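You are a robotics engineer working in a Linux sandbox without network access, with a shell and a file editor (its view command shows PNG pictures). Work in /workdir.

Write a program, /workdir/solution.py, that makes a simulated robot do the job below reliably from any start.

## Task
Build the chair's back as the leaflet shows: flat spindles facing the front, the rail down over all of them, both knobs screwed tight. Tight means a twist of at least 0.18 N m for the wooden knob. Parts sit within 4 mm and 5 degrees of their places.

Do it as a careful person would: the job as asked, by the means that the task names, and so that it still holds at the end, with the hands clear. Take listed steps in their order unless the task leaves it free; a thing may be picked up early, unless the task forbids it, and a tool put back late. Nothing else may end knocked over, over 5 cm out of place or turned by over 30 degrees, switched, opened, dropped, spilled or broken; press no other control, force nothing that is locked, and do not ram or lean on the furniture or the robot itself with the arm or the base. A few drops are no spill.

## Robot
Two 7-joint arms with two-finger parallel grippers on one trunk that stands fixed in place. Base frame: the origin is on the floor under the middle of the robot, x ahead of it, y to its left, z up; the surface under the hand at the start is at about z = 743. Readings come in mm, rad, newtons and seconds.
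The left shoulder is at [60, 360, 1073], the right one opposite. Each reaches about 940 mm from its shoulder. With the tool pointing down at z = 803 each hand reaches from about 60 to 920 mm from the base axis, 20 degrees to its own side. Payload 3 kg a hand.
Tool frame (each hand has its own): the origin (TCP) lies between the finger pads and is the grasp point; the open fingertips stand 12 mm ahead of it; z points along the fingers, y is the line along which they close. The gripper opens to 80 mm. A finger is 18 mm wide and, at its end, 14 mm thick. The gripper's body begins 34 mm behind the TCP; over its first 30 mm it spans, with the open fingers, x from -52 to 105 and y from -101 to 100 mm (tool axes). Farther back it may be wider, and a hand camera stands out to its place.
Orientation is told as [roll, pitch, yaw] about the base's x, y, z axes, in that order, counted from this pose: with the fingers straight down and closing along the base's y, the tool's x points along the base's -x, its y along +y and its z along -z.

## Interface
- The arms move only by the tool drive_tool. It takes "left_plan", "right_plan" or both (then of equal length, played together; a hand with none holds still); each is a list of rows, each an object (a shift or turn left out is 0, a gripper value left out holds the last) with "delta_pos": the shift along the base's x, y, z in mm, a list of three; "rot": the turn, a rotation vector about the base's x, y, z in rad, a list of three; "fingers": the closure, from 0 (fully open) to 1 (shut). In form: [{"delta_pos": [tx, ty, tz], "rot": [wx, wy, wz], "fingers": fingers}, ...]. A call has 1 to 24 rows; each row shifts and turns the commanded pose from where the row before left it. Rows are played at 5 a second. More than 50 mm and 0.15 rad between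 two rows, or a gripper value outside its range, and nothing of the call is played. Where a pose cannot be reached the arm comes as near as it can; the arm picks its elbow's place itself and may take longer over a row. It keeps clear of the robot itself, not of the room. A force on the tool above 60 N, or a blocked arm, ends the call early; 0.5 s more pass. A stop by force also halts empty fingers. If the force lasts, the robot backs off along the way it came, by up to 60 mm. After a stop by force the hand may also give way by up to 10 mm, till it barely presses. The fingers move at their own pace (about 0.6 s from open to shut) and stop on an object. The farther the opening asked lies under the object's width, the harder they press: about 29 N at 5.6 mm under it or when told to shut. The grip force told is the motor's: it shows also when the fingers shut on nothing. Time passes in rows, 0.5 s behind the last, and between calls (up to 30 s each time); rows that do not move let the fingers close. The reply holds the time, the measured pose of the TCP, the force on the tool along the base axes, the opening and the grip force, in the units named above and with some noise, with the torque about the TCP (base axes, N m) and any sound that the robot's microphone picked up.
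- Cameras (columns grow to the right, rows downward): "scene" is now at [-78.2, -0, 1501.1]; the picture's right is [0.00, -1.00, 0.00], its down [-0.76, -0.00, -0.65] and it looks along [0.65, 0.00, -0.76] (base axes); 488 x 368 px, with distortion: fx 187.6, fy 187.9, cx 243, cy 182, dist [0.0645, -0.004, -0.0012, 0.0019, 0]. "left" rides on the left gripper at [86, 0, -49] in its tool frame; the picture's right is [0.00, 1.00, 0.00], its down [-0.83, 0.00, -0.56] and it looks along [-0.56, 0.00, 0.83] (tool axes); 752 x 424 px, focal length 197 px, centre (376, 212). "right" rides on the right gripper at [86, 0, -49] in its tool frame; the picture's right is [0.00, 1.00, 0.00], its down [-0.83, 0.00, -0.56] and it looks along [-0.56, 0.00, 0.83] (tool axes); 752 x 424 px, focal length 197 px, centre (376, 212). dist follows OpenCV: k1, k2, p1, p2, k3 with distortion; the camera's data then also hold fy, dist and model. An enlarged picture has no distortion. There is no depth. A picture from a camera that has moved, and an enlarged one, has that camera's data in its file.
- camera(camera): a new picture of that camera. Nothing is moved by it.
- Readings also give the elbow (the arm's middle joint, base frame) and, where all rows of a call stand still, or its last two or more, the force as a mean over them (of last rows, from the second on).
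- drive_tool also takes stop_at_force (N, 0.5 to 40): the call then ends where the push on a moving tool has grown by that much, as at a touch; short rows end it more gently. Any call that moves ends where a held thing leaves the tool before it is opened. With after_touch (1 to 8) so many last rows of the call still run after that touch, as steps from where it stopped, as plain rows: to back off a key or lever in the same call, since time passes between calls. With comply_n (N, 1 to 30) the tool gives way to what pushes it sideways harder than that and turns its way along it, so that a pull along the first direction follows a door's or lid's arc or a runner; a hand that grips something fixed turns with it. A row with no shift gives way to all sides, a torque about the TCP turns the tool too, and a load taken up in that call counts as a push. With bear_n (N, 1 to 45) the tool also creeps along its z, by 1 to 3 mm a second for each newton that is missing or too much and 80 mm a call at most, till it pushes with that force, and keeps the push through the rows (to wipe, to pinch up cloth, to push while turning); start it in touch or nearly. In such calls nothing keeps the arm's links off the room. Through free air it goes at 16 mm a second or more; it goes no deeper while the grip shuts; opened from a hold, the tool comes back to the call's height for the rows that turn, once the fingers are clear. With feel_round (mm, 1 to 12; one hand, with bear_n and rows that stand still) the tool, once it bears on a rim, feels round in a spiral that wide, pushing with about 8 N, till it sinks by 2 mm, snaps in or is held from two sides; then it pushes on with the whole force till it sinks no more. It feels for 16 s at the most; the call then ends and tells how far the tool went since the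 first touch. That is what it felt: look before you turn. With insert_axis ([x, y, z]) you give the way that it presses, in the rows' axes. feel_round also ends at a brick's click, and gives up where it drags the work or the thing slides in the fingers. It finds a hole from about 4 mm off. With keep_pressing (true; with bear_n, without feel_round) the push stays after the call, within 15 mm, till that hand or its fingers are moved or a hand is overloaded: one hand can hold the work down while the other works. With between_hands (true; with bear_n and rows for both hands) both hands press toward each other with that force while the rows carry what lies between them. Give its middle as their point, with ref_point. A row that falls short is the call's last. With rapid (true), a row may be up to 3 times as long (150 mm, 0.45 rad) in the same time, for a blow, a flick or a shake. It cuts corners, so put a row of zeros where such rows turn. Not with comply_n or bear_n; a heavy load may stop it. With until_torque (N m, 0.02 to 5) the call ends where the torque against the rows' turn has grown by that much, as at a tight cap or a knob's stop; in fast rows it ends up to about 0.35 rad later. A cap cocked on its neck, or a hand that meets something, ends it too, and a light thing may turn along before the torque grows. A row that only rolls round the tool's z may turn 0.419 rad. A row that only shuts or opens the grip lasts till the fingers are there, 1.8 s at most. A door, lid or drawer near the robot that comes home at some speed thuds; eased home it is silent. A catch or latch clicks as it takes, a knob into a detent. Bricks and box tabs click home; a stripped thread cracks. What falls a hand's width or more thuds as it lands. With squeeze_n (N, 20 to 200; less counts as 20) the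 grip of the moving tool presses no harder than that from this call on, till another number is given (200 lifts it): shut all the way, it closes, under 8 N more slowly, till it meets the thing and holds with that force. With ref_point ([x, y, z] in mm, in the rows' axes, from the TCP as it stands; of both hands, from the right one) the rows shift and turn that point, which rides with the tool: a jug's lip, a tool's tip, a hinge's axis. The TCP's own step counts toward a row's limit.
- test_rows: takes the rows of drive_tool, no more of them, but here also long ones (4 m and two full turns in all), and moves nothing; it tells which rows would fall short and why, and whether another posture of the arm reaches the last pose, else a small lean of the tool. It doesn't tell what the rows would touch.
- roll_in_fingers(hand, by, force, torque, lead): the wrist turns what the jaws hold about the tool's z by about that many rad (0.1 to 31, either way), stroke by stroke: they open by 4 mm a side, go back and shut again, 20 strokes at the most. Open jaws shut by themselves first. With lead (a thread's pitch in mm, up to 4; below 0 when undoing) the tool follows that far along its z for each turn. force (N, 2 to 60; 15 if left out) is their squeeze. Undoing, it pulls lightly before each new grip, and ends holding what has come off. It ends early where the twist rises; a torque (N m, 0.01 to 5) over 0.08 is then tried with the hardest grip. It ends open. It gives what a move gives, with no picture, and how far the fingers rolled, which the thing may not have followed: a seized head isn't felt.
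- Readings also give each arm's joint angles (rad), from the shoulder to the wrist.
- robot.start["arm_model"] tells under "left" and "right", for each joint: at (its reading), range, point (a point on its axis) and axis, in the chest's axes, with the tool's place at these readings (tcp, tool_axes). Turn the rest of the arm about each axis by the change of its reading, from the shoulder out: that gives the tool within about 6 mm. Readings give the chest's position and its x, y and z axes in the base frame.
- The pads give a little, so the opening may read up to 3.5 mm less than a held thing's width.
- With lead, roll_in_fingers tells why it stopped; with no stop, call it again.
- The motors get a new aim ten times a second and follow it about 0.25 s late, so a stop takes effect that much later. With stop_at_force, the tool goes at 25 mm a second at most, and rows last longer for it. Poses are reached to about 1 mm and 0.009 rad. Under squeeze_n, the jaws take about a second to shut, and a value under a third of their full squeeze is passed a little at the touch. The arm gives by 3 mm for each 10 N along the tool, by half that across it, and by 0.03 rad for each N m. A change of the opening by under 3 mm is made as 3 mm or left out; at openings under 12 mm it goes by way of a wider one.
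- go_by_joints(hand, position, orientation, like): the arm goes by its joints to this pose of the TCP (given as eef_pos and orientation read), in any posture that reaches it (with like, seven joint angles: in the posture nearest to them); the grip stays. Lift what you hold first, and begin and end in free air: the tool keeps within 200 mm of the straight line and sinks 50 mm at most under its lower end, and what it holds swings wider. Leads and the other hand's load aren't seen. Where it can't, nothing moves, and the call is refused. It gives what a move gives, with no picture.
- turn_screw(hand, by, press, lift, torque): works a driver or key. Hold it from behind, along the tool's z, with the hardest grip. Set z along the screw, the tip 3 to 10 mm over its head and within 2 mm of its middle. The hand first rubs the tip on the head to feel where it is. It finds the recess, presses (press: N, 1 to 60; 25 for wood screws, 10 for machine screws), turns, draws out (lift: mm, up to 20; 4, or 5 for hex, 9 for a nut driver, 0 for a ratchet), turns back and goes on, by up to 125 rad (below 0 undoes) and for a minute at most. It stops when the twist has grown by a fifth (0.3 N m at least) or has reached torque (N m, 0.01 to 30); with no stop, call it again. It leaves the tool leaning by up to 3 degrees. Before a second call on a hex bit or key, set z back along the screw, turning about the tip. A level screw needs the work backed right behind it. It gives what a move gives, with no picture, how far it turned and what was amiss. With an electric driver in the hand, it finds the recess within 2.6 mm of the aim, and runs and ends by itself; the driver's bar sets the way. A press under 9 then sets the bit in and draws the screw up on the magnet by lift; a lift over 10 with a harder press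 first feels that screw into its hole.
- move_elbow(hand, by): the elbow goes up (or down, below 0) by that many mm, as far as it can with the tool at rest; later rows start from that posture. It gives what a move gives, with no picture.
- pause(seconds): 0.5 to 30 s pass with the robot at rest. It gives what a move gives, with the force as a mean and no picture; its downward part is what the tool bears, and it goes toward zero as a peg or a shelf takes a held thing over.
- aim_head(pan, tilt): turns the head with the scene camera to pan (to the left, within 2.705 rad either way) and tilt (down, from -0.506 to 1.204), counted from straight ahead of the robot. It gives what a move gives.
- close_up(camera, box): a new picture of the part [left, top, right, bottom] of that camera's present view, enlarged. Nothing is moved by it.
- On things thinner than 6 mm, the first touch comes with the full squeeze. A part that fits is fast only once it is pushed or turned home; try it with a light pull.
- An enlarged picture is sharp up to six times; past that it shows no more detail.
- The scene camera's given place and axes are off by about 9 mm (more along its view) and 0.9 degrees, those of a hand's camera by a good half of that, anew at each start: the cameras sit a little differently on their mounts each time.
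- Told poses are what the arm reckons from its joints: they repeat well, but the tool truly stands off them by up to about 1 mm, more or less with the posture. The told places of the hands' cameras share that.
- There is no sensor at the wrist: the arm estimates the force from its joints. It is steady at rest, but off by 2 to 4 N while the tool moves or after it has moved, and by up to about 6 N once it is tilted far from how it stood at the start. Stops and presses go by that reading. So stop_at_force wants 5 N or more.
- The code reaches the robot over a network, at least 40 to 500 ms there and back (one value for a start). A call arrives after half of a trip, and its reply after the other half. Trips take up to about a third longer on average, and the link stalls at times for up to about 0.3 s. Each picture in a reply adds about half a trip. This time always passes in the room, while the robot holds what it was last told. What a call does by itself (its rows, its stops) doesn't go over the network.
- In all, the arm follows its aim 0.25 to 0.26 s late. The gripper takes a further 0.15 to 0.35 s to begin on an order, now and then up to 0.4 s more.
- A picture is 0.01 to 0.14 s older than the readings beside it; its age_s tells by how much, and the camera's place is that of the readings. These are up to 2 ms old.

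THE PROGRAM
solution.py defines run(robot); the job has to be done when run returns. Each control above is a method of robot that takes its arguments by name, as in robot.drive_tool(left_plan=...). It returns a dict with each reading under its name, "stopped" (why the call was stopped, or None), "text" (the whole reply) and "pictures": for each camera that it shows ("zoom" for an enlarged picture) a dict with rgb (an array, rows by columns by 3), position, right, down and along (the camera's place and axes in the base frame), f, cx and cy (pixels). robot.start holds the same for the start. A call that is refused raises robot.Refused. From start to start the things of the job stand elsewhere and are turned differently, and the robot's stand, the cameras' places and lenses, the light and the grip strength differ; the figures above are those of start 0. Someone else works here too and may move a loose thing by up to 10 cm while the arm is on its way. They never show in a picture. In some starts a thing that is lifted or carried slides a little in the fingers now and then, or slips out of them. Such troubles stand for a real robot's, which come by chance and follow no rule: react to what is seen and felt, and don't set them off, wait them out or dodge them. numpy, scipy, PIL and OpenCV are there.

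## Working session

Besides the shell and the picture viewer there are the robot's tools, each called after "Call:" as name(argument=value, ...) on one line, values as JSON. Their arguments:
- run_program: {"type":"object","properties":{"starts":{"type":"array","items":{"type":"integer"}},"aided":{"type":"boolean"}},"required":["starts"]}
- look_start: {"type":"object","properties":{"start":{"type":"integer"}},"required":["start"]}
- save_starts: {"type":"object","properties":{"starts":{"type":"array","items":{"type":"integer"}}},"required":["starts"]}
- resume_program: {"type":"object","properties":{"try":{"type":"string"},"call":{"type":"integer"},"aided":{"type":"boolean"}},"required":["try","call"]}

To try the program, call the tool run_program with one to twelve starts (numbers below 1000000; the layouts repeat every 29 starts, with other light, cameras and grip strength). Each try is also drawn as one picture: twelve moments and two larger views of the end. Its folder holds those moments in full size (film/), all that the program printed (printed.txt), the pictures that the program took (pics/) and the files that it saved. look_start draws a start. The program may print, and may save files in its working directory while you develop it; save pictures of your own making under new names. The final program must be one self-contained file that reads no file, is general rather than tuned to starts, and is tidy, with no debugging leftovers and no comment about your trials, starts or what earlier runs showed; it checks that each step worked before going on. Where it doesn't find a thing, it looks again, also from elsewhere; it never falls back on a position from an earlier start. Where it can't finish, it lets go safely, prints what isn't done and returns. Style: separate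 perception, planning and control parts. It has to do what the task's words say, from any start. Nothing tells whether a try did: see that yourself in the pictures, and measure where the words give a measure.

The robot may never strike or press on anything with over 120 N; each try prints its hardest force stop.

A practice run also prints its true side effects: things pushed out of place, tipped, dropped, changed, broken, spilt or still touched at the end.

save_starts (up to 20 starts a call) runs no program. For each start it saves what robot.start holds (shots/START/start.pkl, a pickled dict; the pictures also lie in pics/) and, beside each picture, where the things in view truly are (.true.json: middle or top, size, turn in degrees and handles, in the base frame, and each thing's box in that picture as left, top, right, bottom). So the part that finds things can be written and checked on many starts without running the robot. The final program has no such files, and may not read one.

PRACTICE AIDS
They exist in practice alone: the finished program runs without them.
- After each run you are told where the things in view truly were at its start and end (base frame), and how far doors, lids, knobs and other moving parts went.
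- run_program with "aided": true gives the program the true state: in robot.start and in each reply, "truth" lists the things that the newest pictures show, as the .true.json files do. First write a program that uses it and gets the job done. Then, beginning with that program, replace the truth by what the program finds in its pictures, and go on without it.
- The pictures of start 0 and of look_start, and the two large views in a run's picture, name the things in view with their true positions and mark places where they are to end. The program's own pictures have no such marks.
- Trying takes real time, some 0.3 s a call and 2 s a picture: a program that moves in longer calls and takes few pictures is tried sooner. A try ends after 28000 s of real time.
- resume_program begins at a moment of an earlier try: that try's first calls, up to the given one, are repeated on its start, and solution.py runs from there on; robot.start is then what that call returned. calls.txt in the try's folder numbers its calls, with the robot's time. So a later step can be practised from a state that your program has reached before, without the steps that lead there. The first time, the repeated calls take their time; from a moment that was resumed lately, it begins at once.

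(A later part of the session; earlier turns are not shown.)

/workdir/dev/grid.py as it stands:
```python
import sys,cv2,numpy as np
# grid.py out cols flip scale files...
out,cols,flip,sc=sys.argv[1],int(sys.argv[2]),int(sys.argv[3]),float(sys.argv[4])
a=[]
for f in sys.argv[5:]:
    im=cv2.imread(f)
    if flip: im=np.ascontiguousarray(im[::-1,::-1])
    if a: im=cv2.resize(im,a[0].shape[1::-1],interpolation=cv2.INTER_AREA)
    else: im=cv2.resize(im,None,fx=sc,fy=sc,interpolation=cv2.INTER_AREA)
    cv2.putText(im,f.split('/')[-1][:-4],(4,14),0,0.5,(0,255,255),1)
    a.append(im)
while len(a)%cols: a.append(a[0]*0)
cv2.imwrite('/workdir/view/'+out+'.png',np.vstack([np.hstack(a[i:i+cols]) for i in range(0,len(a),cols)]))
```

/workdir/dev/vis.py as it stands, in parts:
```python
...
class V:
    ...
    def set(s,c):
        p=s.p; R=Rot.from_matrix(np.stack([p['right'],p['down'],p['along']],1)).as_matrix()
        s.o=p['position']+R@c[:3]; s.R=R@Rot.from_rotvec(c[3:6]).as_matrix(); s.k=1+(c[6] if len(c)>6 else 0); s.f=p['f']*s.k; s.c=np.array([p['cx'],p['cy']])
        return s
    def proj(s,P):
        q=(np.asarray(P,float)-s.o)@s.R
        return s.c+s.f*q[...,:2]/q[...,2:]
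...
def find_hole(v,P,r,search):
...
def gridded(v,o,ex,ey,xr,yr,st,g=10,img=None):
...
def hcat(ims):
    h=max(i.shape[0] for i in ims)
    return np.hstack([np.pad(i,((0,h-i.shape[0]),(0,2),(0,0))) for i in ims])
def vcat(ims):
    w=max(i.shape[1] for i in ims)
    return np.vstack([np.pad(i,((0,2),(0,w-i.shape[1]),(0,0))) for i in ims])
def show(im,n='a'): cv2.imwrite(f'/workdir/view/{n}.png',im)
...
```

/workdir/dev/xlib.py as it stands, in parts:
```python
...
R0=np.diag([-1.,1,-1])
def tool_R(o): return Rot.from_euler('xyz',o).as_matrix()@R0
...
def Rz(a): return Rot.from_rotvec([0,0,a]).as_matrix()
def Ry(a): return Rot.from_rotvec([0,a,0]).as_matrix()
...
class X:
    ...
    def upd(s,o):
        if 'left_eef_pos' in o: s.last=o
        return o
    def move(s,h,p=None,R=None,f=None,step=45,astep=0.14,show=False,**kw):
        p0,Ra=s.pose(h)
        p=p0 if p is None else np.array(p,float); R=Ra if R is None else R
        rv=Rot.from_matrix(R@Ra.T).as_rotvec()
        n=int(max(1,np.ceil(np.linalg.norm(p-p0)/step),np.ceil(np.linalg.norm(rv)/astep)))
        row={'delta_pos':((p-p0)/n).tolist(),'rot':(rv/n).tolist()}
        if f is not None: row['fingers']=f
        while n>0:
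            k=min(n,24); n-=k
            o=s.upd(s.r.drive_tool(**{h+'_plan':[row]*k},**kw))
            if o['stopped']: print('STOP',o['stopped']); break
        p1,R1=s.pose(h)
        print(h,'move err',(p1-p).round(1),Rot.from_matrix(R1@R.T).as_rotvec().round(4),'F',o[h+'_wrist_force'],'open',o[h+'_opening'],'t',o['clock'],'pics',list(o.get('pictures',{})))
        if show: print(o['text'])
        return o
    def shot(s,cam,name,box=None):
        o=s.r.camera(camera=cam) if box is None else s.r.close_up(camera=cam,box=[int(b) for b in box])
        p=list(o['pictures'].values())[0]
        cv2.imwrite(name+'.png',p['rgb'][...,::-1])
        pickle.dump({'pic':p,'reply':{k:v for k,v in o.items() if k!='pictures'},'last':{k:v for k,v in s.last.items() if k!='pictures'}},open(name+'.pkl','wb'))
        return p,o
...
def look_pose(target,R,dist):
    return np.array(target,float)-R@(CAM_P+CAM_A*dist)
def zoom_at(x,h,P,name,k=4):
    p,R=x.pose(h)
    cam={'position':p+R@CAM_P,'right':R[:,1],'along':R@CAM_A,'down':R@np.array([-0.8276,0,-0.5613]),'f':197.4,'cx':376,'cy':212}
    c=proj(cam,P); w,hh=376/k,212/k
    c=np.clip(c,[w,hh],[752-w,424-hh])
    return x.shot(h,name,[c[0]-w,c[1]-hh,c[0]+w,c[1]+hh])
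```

View /workdir/view/a.png

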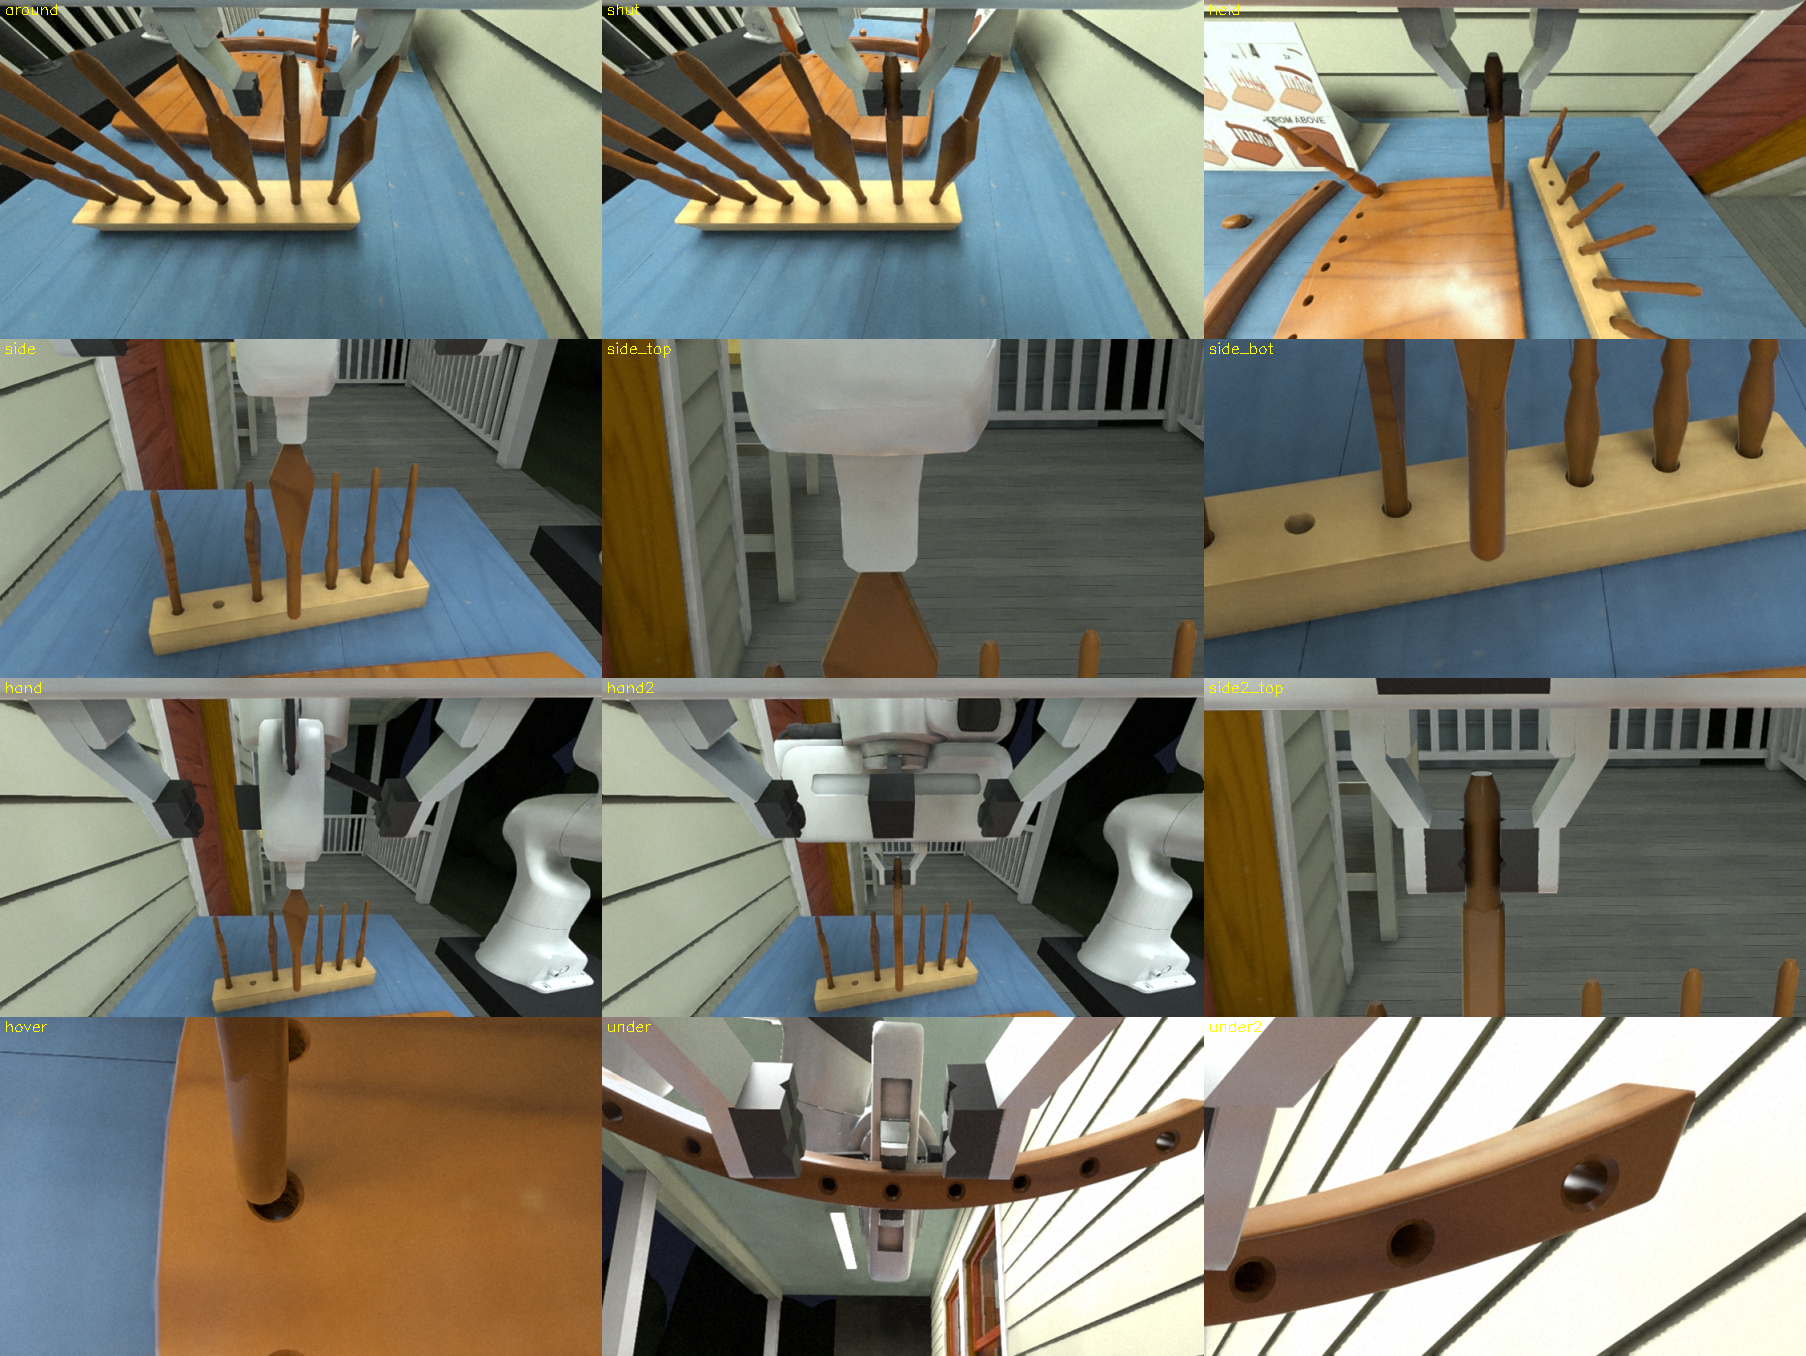

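```bash
cd /workdir/dev && cat > c4.py <<'E'
from vis import *
corrL,H=pickle.load(open('cal0L.pkl','rb'))
vs=[V(f'/workdir/runs/006_start0/cal{i}.pkl') for i in range(6)]
xs=44*np.arange(3,-4,-1.); M=np.c_[xs,-41*(xs/178)**2,0*xs]
x=np.r_[np.zeros(6),H[3],0.085]
Hs=lambda x:x[6:9]+M@Rz(x[9]).T
for search in (14,3):
    obs=[]
    for k,v in enumerate(vs):
        v.set(x[:6])
        for i,P in enumerate(Hs(x)):
            q=v.proj(P)
            if not(15<q[0]<737 and 15<q[1]<409): continue
            c,r,s=find_hole(v,P,7.0,search)
            if s>0.6: obs.append((k,i,v.proj(c)))
    def res(x):
        for v in vs: v.set(x[:6])
        Hh=Hs(x)
        return np.concatenate([(vs[k].proj(Hh[i])-u)/vs[k].f*np.linalg.norm(Hh[i]-vs[k].o) for k,i,u in obs])
    s=least_squares(res,x,loss='soft_l1',f_scale=0.2,x_scale='jac'); x=s.x
    print(len(obs),x[:3],np.degrees(x[3:6]),x[6:9],np.degrees(x[9]),s.fun.std())
corrR=x[:6]; pickle.dump((corrR,Hs(x)),open('cal0R.pkl','wb'))
ez=[0,0,1.]
ims=[]
v=V('/workdir/runs/006_start0/side.pkl',corrL); p=np.array(v.last['right_eef_pos']); R=tool_R(v.last['right_orientation'])
ims.append(gridded(v,p+R[:,2]*172,R[:,0],-R[:,2],(-35,35),(-10,230),0.25))
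v=V('/workdir/runs/006_start0/side2.pkl',corrL); p=np.array(v.last['right_eef_pos']); R=tool_R(v.last['right_orientation'])
ims.append(gridded(v,p+R[:,2]*172,R[:,1],-R[:,2],(-35,35),(-10,230),0.25))
v=V('/workdir/runs/004_start0/sp_a.pkl',corrR)
ims.append(gridded(v,[602.3,-285,753],Rz(.222)[:,0],ez,(-20,20),(-10,230),0.25))
v=V('/workdir/runs/006_start0/hand.pkl',corrL); p=np.array(v.last['right_eef_pos']); R=tool_R(v.last['right_orientation'])
a=gridded(v,p,R[:,0],-R[:,2],(-120,130),(-20,220),0.5,20)
v=V('/workdir/runs/006_start0/hand2.pkl',corrL); p=np.array(v.last['right_eef_pos']); R=tool_R(v.last['right_orientation'])
b=gridded(v,p,R[:,1],-R[:,2],(-120,130),(-20,220),0.5,20)
v=V('/workdir/runs/006_start0/side2_top.pkl',corrL); p=np.array(v.last['right_eef_pos']); R=tool_R(v.last['right_orientation'])
c=gridded(v,p,R[:,1],-R[:,2],(-30,30),(-25,40),0.125,5)
v=V('/workdir/runs/006_start0/side_bot.pkl',corrL); p=np.array(v.last['right_eef_pos']); R=tool_R(v.last['right_orientation'])
d=gridded(v,p+R[:,2]*172,R[:,0],-R[:,2],(-30,30),(-10,40),0.125,5)
show(hcat(ims+[vcat([a,b]),vcat([c,d])]))
E
python3 c4.py
```

```text
42 [-1.17 -1.85  5.04] [-0.38 -0.72 -0.13] [486.55 148.06 776.65] 5.014958819418122 0.3096062957065318
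42 [-1.02 -1.95  5.06] [-0.4  -0.74 -0.12] [486.56 148.06 776.62] 5.008088736477392 0.30941601742695335
```

View /workdir/view/a.png

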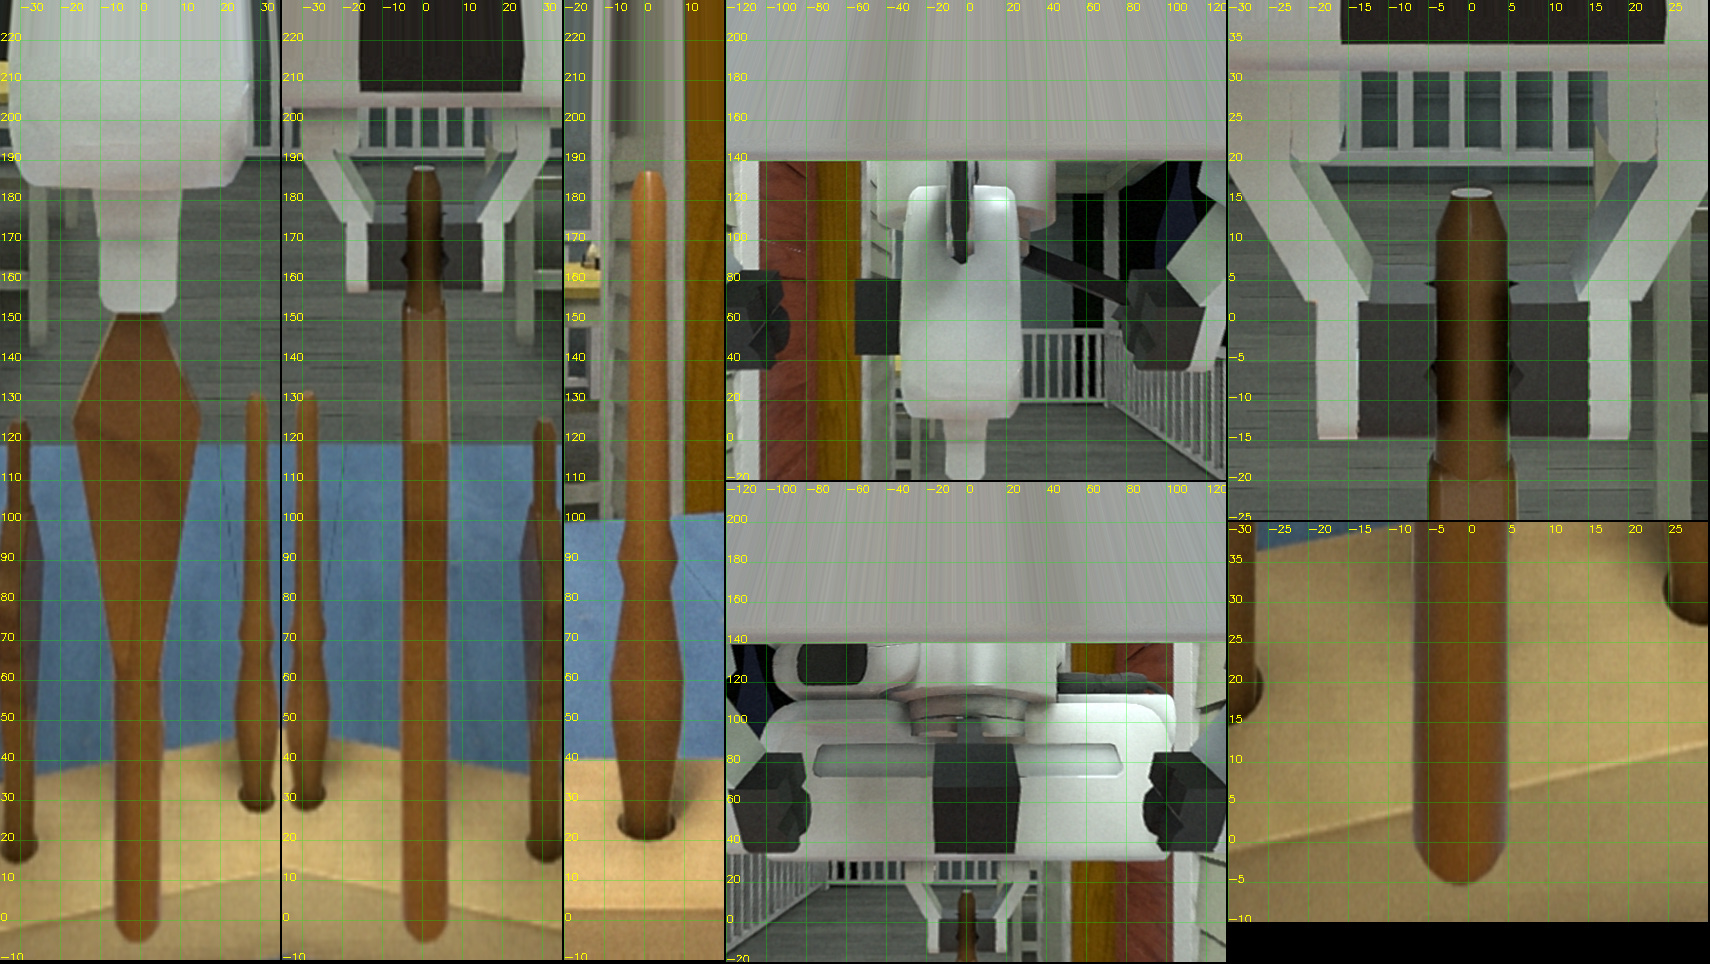

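```bash
cd /workdir && cat > dev/e5.py <<'E'
def run(robot):
    x=X(robot)
    def st(h,o,tag=''): print(tag,o[h+'_eef_pos'],o[h+'_orientation'],'F',o[h+'_wrist_force'],'T',o[h+'_torque'],o[h+'_opening'],o['clock'],(o['stopped'] or '')[:60])
    def D(h,rows,tag='',**kw):
        o=x.upd(robot.drive_tool(**{h+'_plan':rows},**kw)); st(h,o,tag); return o
    x.move('left',[500,480,1150],R0)
    for k in range(3): D('right',[{}],'zero')
    for k in range(6): D('right',[{'delta_pos':[0.3,0,0]}],'x.3')
    for k in range(6): D('right',[{'delta_pos':[-0.3,0,0]}],'x-.3')
    for k in range(5): D('right',[{'rot':[0.002,0,0]}],'r.002')
    for k in range(5): D('right',[{'rot':[-0.002,0,0]}],'r-.002')
    for k in range(2):
        D('right',[{'delta_pos':[0,30,0]}],'y30');D('right',[{'delta_pos':[0,-30,0]}],'y-30');D('right',[{'delta_pos':[0,0,30]}],'z30');D('right',[{'delta_pos':[0,0,-30]}],'z-30')
    xs=44*np.arange(3,-4,-1.); M=np.c_[xs,-41*(xs/178)**2,0*xs]; yaw=np.radians(4.95)
    H=np.array([486.6,148.1,776.7])+M@Rz(yaw).T
    B=np.array([602.3,-285,925])+np.outer(np.arange(-3,4)*48,Rz(np.radians(12.8))[:,0])
    for b,hh,dy in [(6,1,24),(5,3,0),(4,5,-24),(3,0,0),(2,2,0),(1,4,0),(0,6,0)]:
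        R=Rz(np.radians(-77.2+180+dy))@R0
        x.move('right',B[b]+[0,0,60],R,f=0.6)
        x.move('right',B[b],R)
        D('right',[{'fingers':1}],'grip')
        x.move('right',B[b]+[0,0,50],R,step=20)
        x.move('right',[520,-80,1000],R)
        R=Rz(yaw+(1.57 if b<4 else 0))@R0
        x.move('right',H[hh]+[0,-100,200],R)
        x.move('right',H[hh]+[0,0,182],R)
        x.move('right',H[hh]+[0,0,177],R)
        x.move('right',H[hh]+[0,0,145],R,step=5,stop_at_force=8)
        D('right',[{'fingers':.7}],'rel')
        x.move('right',H[hh]+[0,0,240],R)
    R=Rz(yaw+1.57)@R0
    x.move('right',look_pose(H[3]+[0,0,120],R,300),R); zoom_at(x,'right',H[3]+[0,0,120],'row',2.2)
E
cat dev/xlib.py dev/e5.py > solution.py
```

```text
(no output)
```

Call:
run_program(starts=[0])

```text
start 0: the program ran to its end; ended at 154 s after 113 calls; force stops 0; side effects: none; picture: runs/007_start0/film.png
truly, at the start (base frame, mm): chair seat middle [500.0, -1.0, 860.0], turned 5.0 degrees; round spindle middle [462.0, -317.0, 847.0], turned -77.0 degrees; flat spindle middle [649.0, -274.0, 847.0], turned -101.0 degrees; round spindle middle [509.0, -306.0, 847.0], turned -77.0 degrees; flat spindle middle [696.0, -264.0, 847.0], turned -77.0 degrees; round spindle middle [555.0, -296.0, 847.0], turned -77.0 degrees; flat spindle middle [743.0, -253.0, 847.0], turned -53.0 degrees; round spindle middle [602.0, -285.0, 847.0], turned -77.0 degrees; top rail middle [503.0, 271.0, 761.0], turned 2.0 degrees; wooden knob middle [389.0, 404.0, 757.0], turned 12.0 degrees; wooden knob middle [613.0, 407.0, 757.0], turned -67.0 degrees; spindle block middle [602.0, -285.0, 760.0], turned 13.0 degrees; leaflet middle [844.0, 435.0, 876.0], turned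 -90.0 degrees
truly, at the end (base frame, mm): chair seat middle [500.0, -2.0, 860.0], turned 5.0 degrees; round spindle middle [358.0, 115.0, 848.0], turned -85.0 degrees; flat spindle middle [400.0, 130.0, 848.0], turned -175.0 degrees; round spindle middle [443.0, 142.0, 848.0], turned -85.0 degrees; flat spindle middle [487.0, 148.0, 848.0], turned -175.0 degrees; round spindle middle [531.0, 149.0, 848.0], turned -85.0 degrees; flat spindle middle [576.0, 146.0, 848.0], turned -175.0 degrees; round spindle middle [621.0, 137.0, 848.0], turned -86.0 degrees; top rail middle [503.0, 271.0, 761.0], turned 2.0 degrees; wooden knob middle [389.0, 404.0, 757.0], turned 12.0 degrees; wooden knob middle [613.0, 407.0, 757.0], turned -67.0 degrees
0.3] [-0.0039 -0.0009 -0.0002] F [0.1, -1.7, 1.7] open 32.2 t 120.7 pics []
right move err [ 0.  -1.  -0.4] [ 0.0063 -0.0006 -0.0002] F [-0.9, 0.3, 0.4] open 32.2 t 122.4 pics []
grip [508.7, -307.3, 924.6] [-0.002, -0.006, 1.794] F [-0.9, 0.3, 0.3] T [0.0, 0.12, -0.03] 9.2 123.6 
right move err [-0.2 -0.3 -0.2] [-0.002  -0.0004 -0.0022] F [-0.4, -0.5, -0.3] open 9.2 t 124.8 pics []
right move err [-0.4  1.1  0.7] [-0.0029 -0.0007 -0.0022] F [0.0, -0.9, -1.4] open 9.2 t 126.6 pics []
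right move err [ 0.1  0.2 -0.8] [0.0026 0.0042 0.0016] F [1.0, -2.3, 0.1] open 9.2 t 127.9 pics []
right move err [0.3 0.3 0.4] [-0.0017 -0.0032  0.0016] F [-0.2, -1.6, -0.3] open 9.2 t 129.1 pics []
right move err [ 0.2 -0.4 -0.1] [ 0.0002 -0.002   0.0016] F [-0.2, -0.9, 1.3] open 9.2 t 129.9 pics []
right move err [ 0.8 -0.5  2.6] [0.0039 0.0013 0.0016] F [-1.3, -1.0, 7.5] open 9.2 t 132.1 pics []
rel [444.0, 141.1, 924.3] [0.003, -0.007, 1.658] F [-0.9, -0.8, 1.3] T [0.05, 0.03, 0.05] 24.1 133.7 
right move err [-0.6  0.6 -2.9] [-0.0028 -0.0023  0.0016] F [-0.8, -0.5, -1.5] open 24.1 t 134.9 pics []
right move err [0.6 0.6 0.2] [-0.0034  0.0013 -0.0012] F [-0.1, -0.2, 0.6] open 32.2 t 138.4 pics []
right move err [-0.7 -1.  -0.1] [-0.0024  0.0015 -0.0012] F [-0.8, -1.3, -0.1] open 32.2 t 140.1 pics []
grip [461.2, -317.9, 924.9] [0.0, 0.003, 1.793] F [-0.8, -1.4, 0.0] T [0.1, 0.16, 0.12] 9.2 141.5 
right move err [-0.5 -0.8  0.6] [ 0.0063 -0.0006 -0.0022] F [-0.4, -1.7, -1.4] open 9.2 t 142.7 pics []
right move err [ 0.3  0.4 -0.4] [-0.0007  0.0029  0.0048] F [-1.1, -1.5, -0.7] open 9.2 t 144.5 pics []
right move err [-0.1  0.3 -0.1] [-0.001  -0.0001 -0.0024] F [0.6, -1.8, 0.7] open 9.2 t 146.3 pics []
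right move err [-1.   0.1  0.7] [-0.001  -0.0001 -0.0004] F [-0.8, -0.9, -0.7] open 9.2 t 147.4 pics []
right move err [ 0.6 -0.3 -0.6] [-0.0022  0.0018 -0.0014] F [-1.2, -0.4, 1.6] open 9.2 t 148.2 pics []
STOP stopped in row 5 (right hand): the force on the tool changed by as much as was asked; the commanded pose now lies on the row's line, as far along as the tool got
right move err [ 0.4  0.2 17.3] [-0.0052  0.0016 -0.0034] F [-0.6, 0.3, 1.1] open 9.2 t 149.9 pics []
rel [357.4, 114.6, 939.1] [0.002, -0.003, 1.653] F [0.3, 0.5, -0.1] T [-0.02, 0.25, -0.08] 24.1 150.8 
right move err [ 0.6 -0.6 -0.5] [ 0.0046 -0.0066  0.0036] F [-0.9, 0.8, -0.5] open 24.1 t 151.8 pics []
right move err [-0.5  0.3  0.1] [-0.005  -0.0004 -0.0024] F [0.3, -1.0, 1.3] open 24.1 t 154.0 pics []
```

```bash
cd /workdir/runs/007_start0; head -36 printed.txt | cut -c1-150
```

```text
left move err [-0.1 -1.2 -0.4] [0.    0.    0.002] F [-1.0, -0.7, 1.0] open 80.0 t 2.9 pics []
zero [627.0, -235.1, 1091.0] [0.0, 0.0, 0.002] F [-1.9, 0.1, 0.8] T [-0.02, -0.03, 0.07] 80.0 3.7 
zero [627.0, -235.1, 1091.0] [0.0, 0.0, 0.002] F [-2.0, 0.1, 0.9] T [-0.04, -0.07, 0.06] 80.0 4.5 
zero [627.0, -235.1, 1091.0] [0.0, 0.0, 0.002] F [-2.0, 0.1, 0.8] T [-0.03, -0.04, 0.08] 80.0 5.3 
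x.3 [627.0, -235.1, 1091.0] [0.0, 0.0, 0.002] F [-2.0, 0.1, 0.9] T [-0.03, -0.04, 0.05] 80.0 6.1 
x.3 [627.0, -235.1, 1091.0] [0.0, 0.0, 0.002] F [-2.0, 0.1, 0.8] T [-0.02, -0.05, 0.07] 80.0 6.8 
x.3 [628.2, -235.1, 1090.8] [0.0, 0.002, 0.002] F [-0.7, 0.5, 1.5] T [-0.16, 0.07, 0.02] 80.0 7.6 
x.3 [628.2, -235.1, 1091.0] [0.0, 0.0, 0.002] F [-0.7, 0.5, 1.5] T [-0.16, 0.06, 0.02] 80.0 8.4 
x.3 [628.2, -235.1, 1091.0] [0.0, 0.0, 0.002] F [-0.8, 0.5, 1.4] T [-0.15, 0.08, 0.02] 80.0 9.2 
x.3 [629.1, -235.0, 1090.6] [0.0, 0.002, 0.002] F [-1.4, -0.5, 1.0] T [-0.09, 0.06, 0.05] 80.0 10.0 
x-.3 [628.6, -234.9, 1090.9] [0.0, 0.0, 0.002] F [-0.9, -0.4, 0.7] T [-0.07, 0.09, 0.08] 80.0 10.7 
x-.3 [628.6, -234.9, 1090.9] [0.0, 0.0, 0.002] F [-1.0, -0.4, 0.7] T [-0.07, 0.08, 0.09] 80.0 11.5 
x-.3 [627.5, -235.1, 1091.3] [0.0, 0.0, 0.002] F [-0.5, -0.3, -0.5] T [-0.01, 0.13, 0.01] 80.0 12.3 
x-.3 [627.6, -235.1, 1091.1] [0.0, 0.0, 0.002] F [-0.4, -0.4, -0.5] T [-0.01, 0.14, 0.01] 80.0 13.1 
x-.3 [627.6, -235.1, 1091.2] [0.0, 0.0, 0.002] F [-0.3, -0.3, -0.6] T [-0.03, 0.15, 0.01] 80.0 13.9 
x-.3 [626.6, -234.9, 1091.1] [0.0, 0.0, 0.002] F [-0.4, -0.6, 0.2] T [0.0, 0.1, -0.01] 80.0 14.7 
r.002 [626.5, -235.0, 1091.0] [0.0, 0.0, 0.002] F [-0.4, -0.6, 0.2] T [-0.01, 0.1, 0.01] 80.0 15.4 
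r.002 [626.5, -235.0, 1091.0] [0.0, 0.0, 0.002] F [-0.4, -0.6, 0.3] T [0.01, 0.12, 0.0] 80.0 16.2 
r.002 [626.5, -235.2, 1091.0] [0.009, 0.0, 0.002] F [-0.8, -1.4, 0.3] T [0.15, 0.08, -0.06] 80.0 17.0 
r.002 [626.5, -235.1, 1091.0] [0.009, 0.0, 0.002] F [-0.9, -1.5, 0.3] T [0.15, 0.04, -0.06] 80.0 17.8 
r.002 [626.5, -235.1, 1091.0] [0.009, 0.0, 0.002] F [-0.9, -1.4, 0.3] T [0.14, 0.05, -0.06] 80.0 18.6 
r-.002 [626.5, -235.1, 1091.0] [0.009, 0.0, 0.002] F [-0.9, -1.4, 0.3] T [0.15, 0.05, -0.08] 80.0 19.3 
r-.002 [626.5, -235.1, 1091.0] [0.009, 0.0, 0.002] F [-0.8, -1.4, 0.3] T [0.14, 0.04, -0.05] 80.0 20.1 
r-.002 [626.5, -235.1, 1091.0] [0.009, 0.0, 0.002] F [-0.9, -1.4, 0.3] T [0.14, 0.05, -0.03] 80.0 20.9 
r-.002 [626.5, -234.9, 1091.0] [0.0, 0.0, 0.002] F [-2.0, -1.6, 1.1] T [0.1, -0.07, -0.02] 80.0 21.7 
r-.002 [626.5, -235.0, 1091.0] [0.0, 0.0, 0.002] F [-2.0, -1.6, 1.2] T [0.08, -0.08, -0.03] 80.0 22.4 
y30 [626.9, -205.6, 1091.1] [-0.002, 0.0, 0.0] F [-0.8, -1.7, 0.2] T [0.11, 0.08, 0.05] 80.0 23.2 
y-30 [626.8, -235.1, 1090.5] [0.0, 0.0, 0.002] F [0.5, 1.2, -0.7] T [-0.18, 0.17, 0.03] 80.0 24.1 
z30 [626.9, -234.7, 1121.2] [0.0, 0.0, 0.002] F [0.5, -1.1, -0.2] T [0.05, 0.18, -0.12] 80.0 24.9 
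z-30 [626.7, -234.3, 1090.8] [0.0, 0.002, 0.002] F [-1.3, -1.7, 0.4] T [0.05, 0.04, -0.02] 80.0 25.9 
y30 [627.0, -205.2, 1090.9] [-0.002, 0.0, 0.0] F [-1.2, -1.1, -0.9] T [0.13, -0.06, -0.08] 80.0 26.6 
y-30 [626.7, -234.4, 1091.1] [0.002, 0.0, 0.002] F [0.0, -0.4, 0.2] T [-0.02, 0.15, -0.02] 80.0 27.4 
z30 [627.4, -235.0, 1120.7] [0.0, 0.0, 0.002] F [-0.7, -1.2, -0.1] T [0.06, 0.07, -0.05] 80.0 28.2 
z-30 [626.7, -234.9, 1091.5] [0.0, 0.0, 0.002] F [-1.9, -0.7, 0.7] T [-0.03, -0.12, -0.07] 80.0 29.0 
right move err [ 0.5  1.  -1.3] [-0.0016 -0.0012  0.0029] F [-1.8, 0.6, 0.3] open 31.8 t 32.9 pics []
right move err [ 1.1 -0.   0.1] [-0.0004 -0.0028 -0.0001] F [-2.0, 0.4, -0.1] open 31.8 t 33.8 pics []
```

```bash
cd /workdir && cat > dev/e6.py <<'E'
def run(robot):
    x=X(robot)
    x.last=robot.pause(seconds=0.5)
    def st(h,o,tag=''): print(tag,o[h+'_eef_pos'],o[h+'_orientation'],'F',o[h+'_wrist_force'],'T',o[h+'_torque'],o[h+'_opening'],o['clock'],(o['stopped'] or '')[:100], '|', o['text'].split('head pan, tilt')[-1][15:] if not o['stopped'] or tag.startswith('roll') else '')
    def D(h,rows,tag='',**kw):
        o=x.upd(robot.drive_tool(**{h+'_plan':rows},**kw)); st(h,o,tag); return o
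    x.move('right',[500,-200,1000],Rz(1.57)@Ry(-0.6)@R0,f=0)
    yaw=np.radians(4.95); O=np.array([486.9,147.8,777.3])
    R=Rz(np.radians(2.14))@R0
    x.move('left',[502,298,850],R,f=0.3)
    x.move('left',[502,298,766],R)
    D('left',[{'fingers':1}])
    x.move('left',[502,298,1030],R,step=30)
    R=Rz(yaw)@R0
    x.move('left',O+[0,0,23+215],R)
    x.move('left',O+[0,0,23+205],R)
    zoom_at(x,'right',O+[0,0,150],'r0',2.6); x.shot('left','l0')
    for k in range(12):
        o=D('left',[{'delta_pos':[0,0,-2.5]}]*2,'down',stop_at_force=15)
        if o['stopped']: break
    zoom_at(x,'right',O+[0,0,150],'r1',2.6)
    D('left',[{'fingers':.3}])
    x.move('left',O+[0,0,280],R)
    zoom_at(x,'right',O+[0,0,150],'r2',2.6)
    for n,(K,sx) in enumerate([([613.2,407.2],1),([389,404],-1)]):
        P=O+Rz(yaw)@[178*sx,-41,0]
        x.move('left',K+[1050],R0,f=.3)
        x.move('left',K+[743.3+19],R0); x.shot('left',f'k{n}a')
        D('left',[{'fingers':1}],'grip')
        x.move('left',K+[1050],R0); x.shot('left',f'k{n}b')
        x.move('left',P+[0,0,260],R0)
        x.move('left',P+[0,0,199+19+5],R0); zoom_at(x,'right',P+[0,0,200],f'k{n}c',6); x.shot('left',f'k{n}d')
        D('left',[{'delta_pos':[0,0,-2]}]*10,'down',stop_at_force=6)
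        zoom_at(x,'right',P+[0,0,200],f'k{n}e',6)
        for j in range(5):
            o=x.upd(robot.roll_in_fingers(hand='left',by=31,lead=1.25,torque=0.3)); st('left',o,'roll'); print([k for k in o if not k.startswith(('left','right'))])
            zoom_at(x,'right',P+[0,0,200],f'k{n}f{j}',6)
            if o['stopped'] or 'twist' in o['text']: break
        x.move('left',P+[0,0,280])
        x.move('left',P+[0,0,280],R0)
    zoom_at(x,'right',O+[0,0,150],'r3',2.6)
E
cat dev/xlib.py dev/e6.py > solution.py; sed -i "s/^        print(h,'move err'/        if 0: print(h,'move err'/" solution.py
```

```text
(no output)
```

Call:
resume_program(try="007_start0", call=112)

```text
start 0: the program ran to its end; ended at 582 s after 67 calls; force stops 0; side effects: none; picture: runs/008_start0/film.png
truly, at the start (base frame, mm): chair seat middle [500.0, -1.0, 860.0], turned 5.0 degrees; round spindle middle [462.0, -317.0, 847.0], turned -77.0 degrees; flat spindle middle [649.0, -274.0, 847.0], turned -101.0 degrees; round spindle middle [509.0, -306.0, 847.0], turned -77.0 degrees; flat spindle middle [696.0, -264.0, 847.0], turned -77.0 degrees; round spindle middle [555.0, -296.0, 847.0], turned -77.0 degrees; flat spindle middle [743.0, -253.0, 847.0], turned -53.0 degrees; round spindle middle [602.0, -285.0, 847.0], turned -77.0 degrees; top rail middle [503.0, 271.0, 761.0], turned 2.0 degrees; wooden knob middle [389.0, 404.0, 757.0], turned 12.0 degrees; wooden knob middle [613.0, 407.0, 757.0], turned -67.0 degrees; spindle block middle [602.0, -285.0, 760.0], turned 13.0 degrees; leaflet middle [844.0, 435.0, 876.0], turned -90.0 degrees
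truly, at the end (base frame, mm): chair seat middle [499.0, -1.0, 860.0], turned 5.0 degrees; round spindle middle [357.0, 114.0, 847.0], turned -85.0 degrees; flat spindle middle [399.0, 130.0, 847.0], turned -175.0 degrees; round spindle middle [442.0, 142.0, 847.0], turned -85.0 degrees; flat spindle middle [486.0, 148.0, 847.0], turned -175.0 degrees; round spindle middle [530.0, 150.0, 847.0], turned -85.0 degrees; flat spindle middle [574.0, 146.0, 847.0], turned -175.0 degrees; round spindle middle [619.0, 138.0, 847.0], turned -86.0 degrees; top rail middle [488.0, 121.0, 946.0], turned 5.0 degrees; wooden knob middle [312.0, 91.0, 978.0], turned 85.0 degrees; wooden knob middle [667.0, 123.0, 978.0], turned 49.0 degrees; spindle block middle [602.0, -285.0, 760.0], turned 13.0 degrees
[-3.8, 4.0, 4.5] T [-0.52, 0.09, 0.2] 26.2 180.2  | 
 [488.0, 148.4, 950.1] [-0.009, 0.0, 0.089] F [-1.0, 2.3, -1.4] T [-0.36, -0.1, 0.32] 56.2 181.9  | 
grip [612.9, 406.6, 762.0] [0.005, -0.003, -0.005] F [-0.8, 0.2, -1.8] T [0.01, 0.06, -0.01] 28.9 189.3  | 
down [667.5, 121.6, 996.2] [0.0, 0.0, 0.007] F [-0.5, 0.9, -0.9] T [-0.17, 0.13, 0.12] 28.8 196.0 stopped in row 5 (left hand): the force on the tool changed by as much as was asked; the commanded p | 
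roll [668.2, 123.2, 993.8] [-0.002, -0.002, 2.084] F [-0.9, -1.2, -0.2] T [0.05, -0.14, 0.07] 45.4 263.1  | fingers rolled: 19.897
strokes: 7
['stopped', 'text', 'clock', 'chest position', 'chest axes', 'head pan, tilt', 'fingers rolled', 'strokes', 'pictures']
roll [668.0, 123.0, 992.2] [-0.014, 0.003, 2.077] F [-0.2, -0.5, 0.7] T [-0.03, 0.16, 0.04] 45.4 326.2  | fingers rolled: 15.708
strokes: 6
['stopped', 'text', 'clock', 'chest position', 'chest axes', 'head pan, tilt', 'fingers rolled', 'strokes', 'pictures']
roll [666.1, 122.8, 1004.3] [0.007, 0.012, -1.625] F [0.6, -0.9, 1.1] T [0.0, 0.17, -0.13] 0.0 377.6 the grip shut on nothing | fingers rolled: 7.243
strokes: 4
stopped: the grip shut on nothing
['stopped', 'text', 'clock', 'chest position', 'chest axes', 'head pan, tilt', 'fingers rolled', 'strokes', 'pictures']
grip [389.0, 404.6, 762.4] [0.0, -0.002, 0.0] F [-0.6, -1.5, 0.7] T [0.13, 0.04, 0.0] 29.2 388.3  | 
down [314.0, 90.7, 995.1] [0.0, -0.003, -0.002] F [-0.5, -0.4, 0.9] T [-0.01, -0.06, 0.03] 29.2 396.1 stopped in row 5 (left hand): the force on the tool changed by as much as was asked; the commanded p | 
roll [312.9, 91.7, 991.8] [0.004, -0.004, 1.387] F [-1.1, 0.3, 0.8] T [-0.09, -0.08, 0.06] 45.4 463.3  | fingers rolled: 20.595
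strokes: 7
['stopped', 'text', 'clock', 'chest position', 'chest axes', 'head pan, tilt', 'fingers rolled', 'strokes', 'pictures']
roll [312.8, 91.8, 989.2] [-0.003, -0.001, 1.379] F [-0.2, -0.3, -0.9] T [-0.04, -0.01, -0.04] 45.4 527.5  | fingers rolled: 15.708
strokes: 6
['stopped', 'text', 'clock', 'chest position', 'chest axes', 'head pan, tilt', 'fingers rolled', 'strokes', 'pictures']
roll [312.6, 91.4, 988.7] [-0.017, 0.003, -2.737] F [-1.0, -0.8, 0.7] T [0.08, 0.01, 0.05] 45.1 576.1 the twist at the wrist rose to the torque asked for | fingers rolled: 7.243
strokes: 5
stopped: the twist at the wrist rose to the torque asked for
['stopped', 'text', 'clock', 'chest position', 'chest axes', 'head pan, tilt', 'fingers rolled', 'strokes', 'pictures']
```

```bash
cd /workdir/runs/008_start0; head -15 printed.txt | cut -c1-150; python3 ../../dev/grid.py a 3 1 0.8 r0.png r1.png r3.png k0c.png k0e.png k0f0.png k0f1.png k0f2.png k0d.png k1e.png k1f2.png l0.png
```

```text
 [502.9, 297.3, 765.2] [0.002, 0.0, 0.035] F [0.5, 1.6, 0.8] T [-0.28, -0.16, -0.01] 26.2 163.5  | 
down [487.4, 148.3, 1000.4] [-0.002, 0.001, 0.093] F [-0.8, 0.2, -3.0] T [-0.02, -0.18, 0.09] 26.2 169.4  | 
down [487.8, 148.4, 995.8] [-0.002, 0.0, 0.093] F [-0.7, -1.1, -2.2] T [0.09, -0.13, 0.16] 26.2 170.4  | 
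down [487.5, 148.6, 990.5] [-0.002, 0.0, 0.093] F [-0.4, -0.5, -2.1] T [0.17, -0.01, 0.13] 26.2 171.4  | 
down [487.8, 148.0, 985.9] [-0.002, 0.0, 0.093] F [-0.8, -0.8, -2.1] T [0.19, -0.1, 0.2] 26.2 172.4  | 
down [487.9, 148.2, 980.5] [-0.002, 0.001, 0.091] F [-1.0, -0.1, -3.5] T [0.01, -0.05, 0.16] 26.2 173.3  | 
down [487.8, 148.3, 975.8] [-0.002, 0.0, 0.089] F [-1.0, -0.1, -3.5] T [0.03, 0.0, 0.23] 26.2 174.3  | 
down [487.7, 148.2, 970.3] [-0.002, 0.002, 0.091] F [-0.5, -0.3, -4.4] T [-0.04, -0.01, 0.18] 26.2 175.3  | 
down [487.6, 148.3, 966.0] [-0.002, 0.0, 0.091] F [-0.3, 0.4, -4.2] T [-0.13, -0.07, 0.17] 26.2 176.3  | 
down [487.6, 148.6, 960.5] [-0.002, 0.0, 0.091] F [-0.9, 0.4, -4.3] T [-0.15, -0.06, 0.22] 26.2 177.3  | 
down [487.7, 148.2, 955.8] [-0.002, 0.0, 0.091] F [-0.8, 0.6, -4.1] T [-0.16, -0.07, 0.26] 26.2 178.2  | 
down [487.8, 148.3, 950.5] [-0.002, 0.0, 0.091] F [-1.2, 1.2, -5.2] T [-0.19, -0.14, 0.28] 26.2 179.2  | 
down [488.0, 148.4, 950.0] [-0.01, 0.0, 0.089] F [-3.8, 4.0, 4.5] T [-0.52, 0.09, 0.2] 26.2 180.2  | 
 [488.0, 148.4, 950.1] [-0.009, 0.0, 0.089] F [-1.0, 2.3, -1.4] T [-0.36, -0.1, 0.32] 56.2 181.9  | 
grip [612.9, 406.6, 762.0] [0.005, -0.003, -0.005] F [-0.8, 0.2, -1.8] T [0.01, 0.06, -0.01] 28.9 189.3  | 
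```

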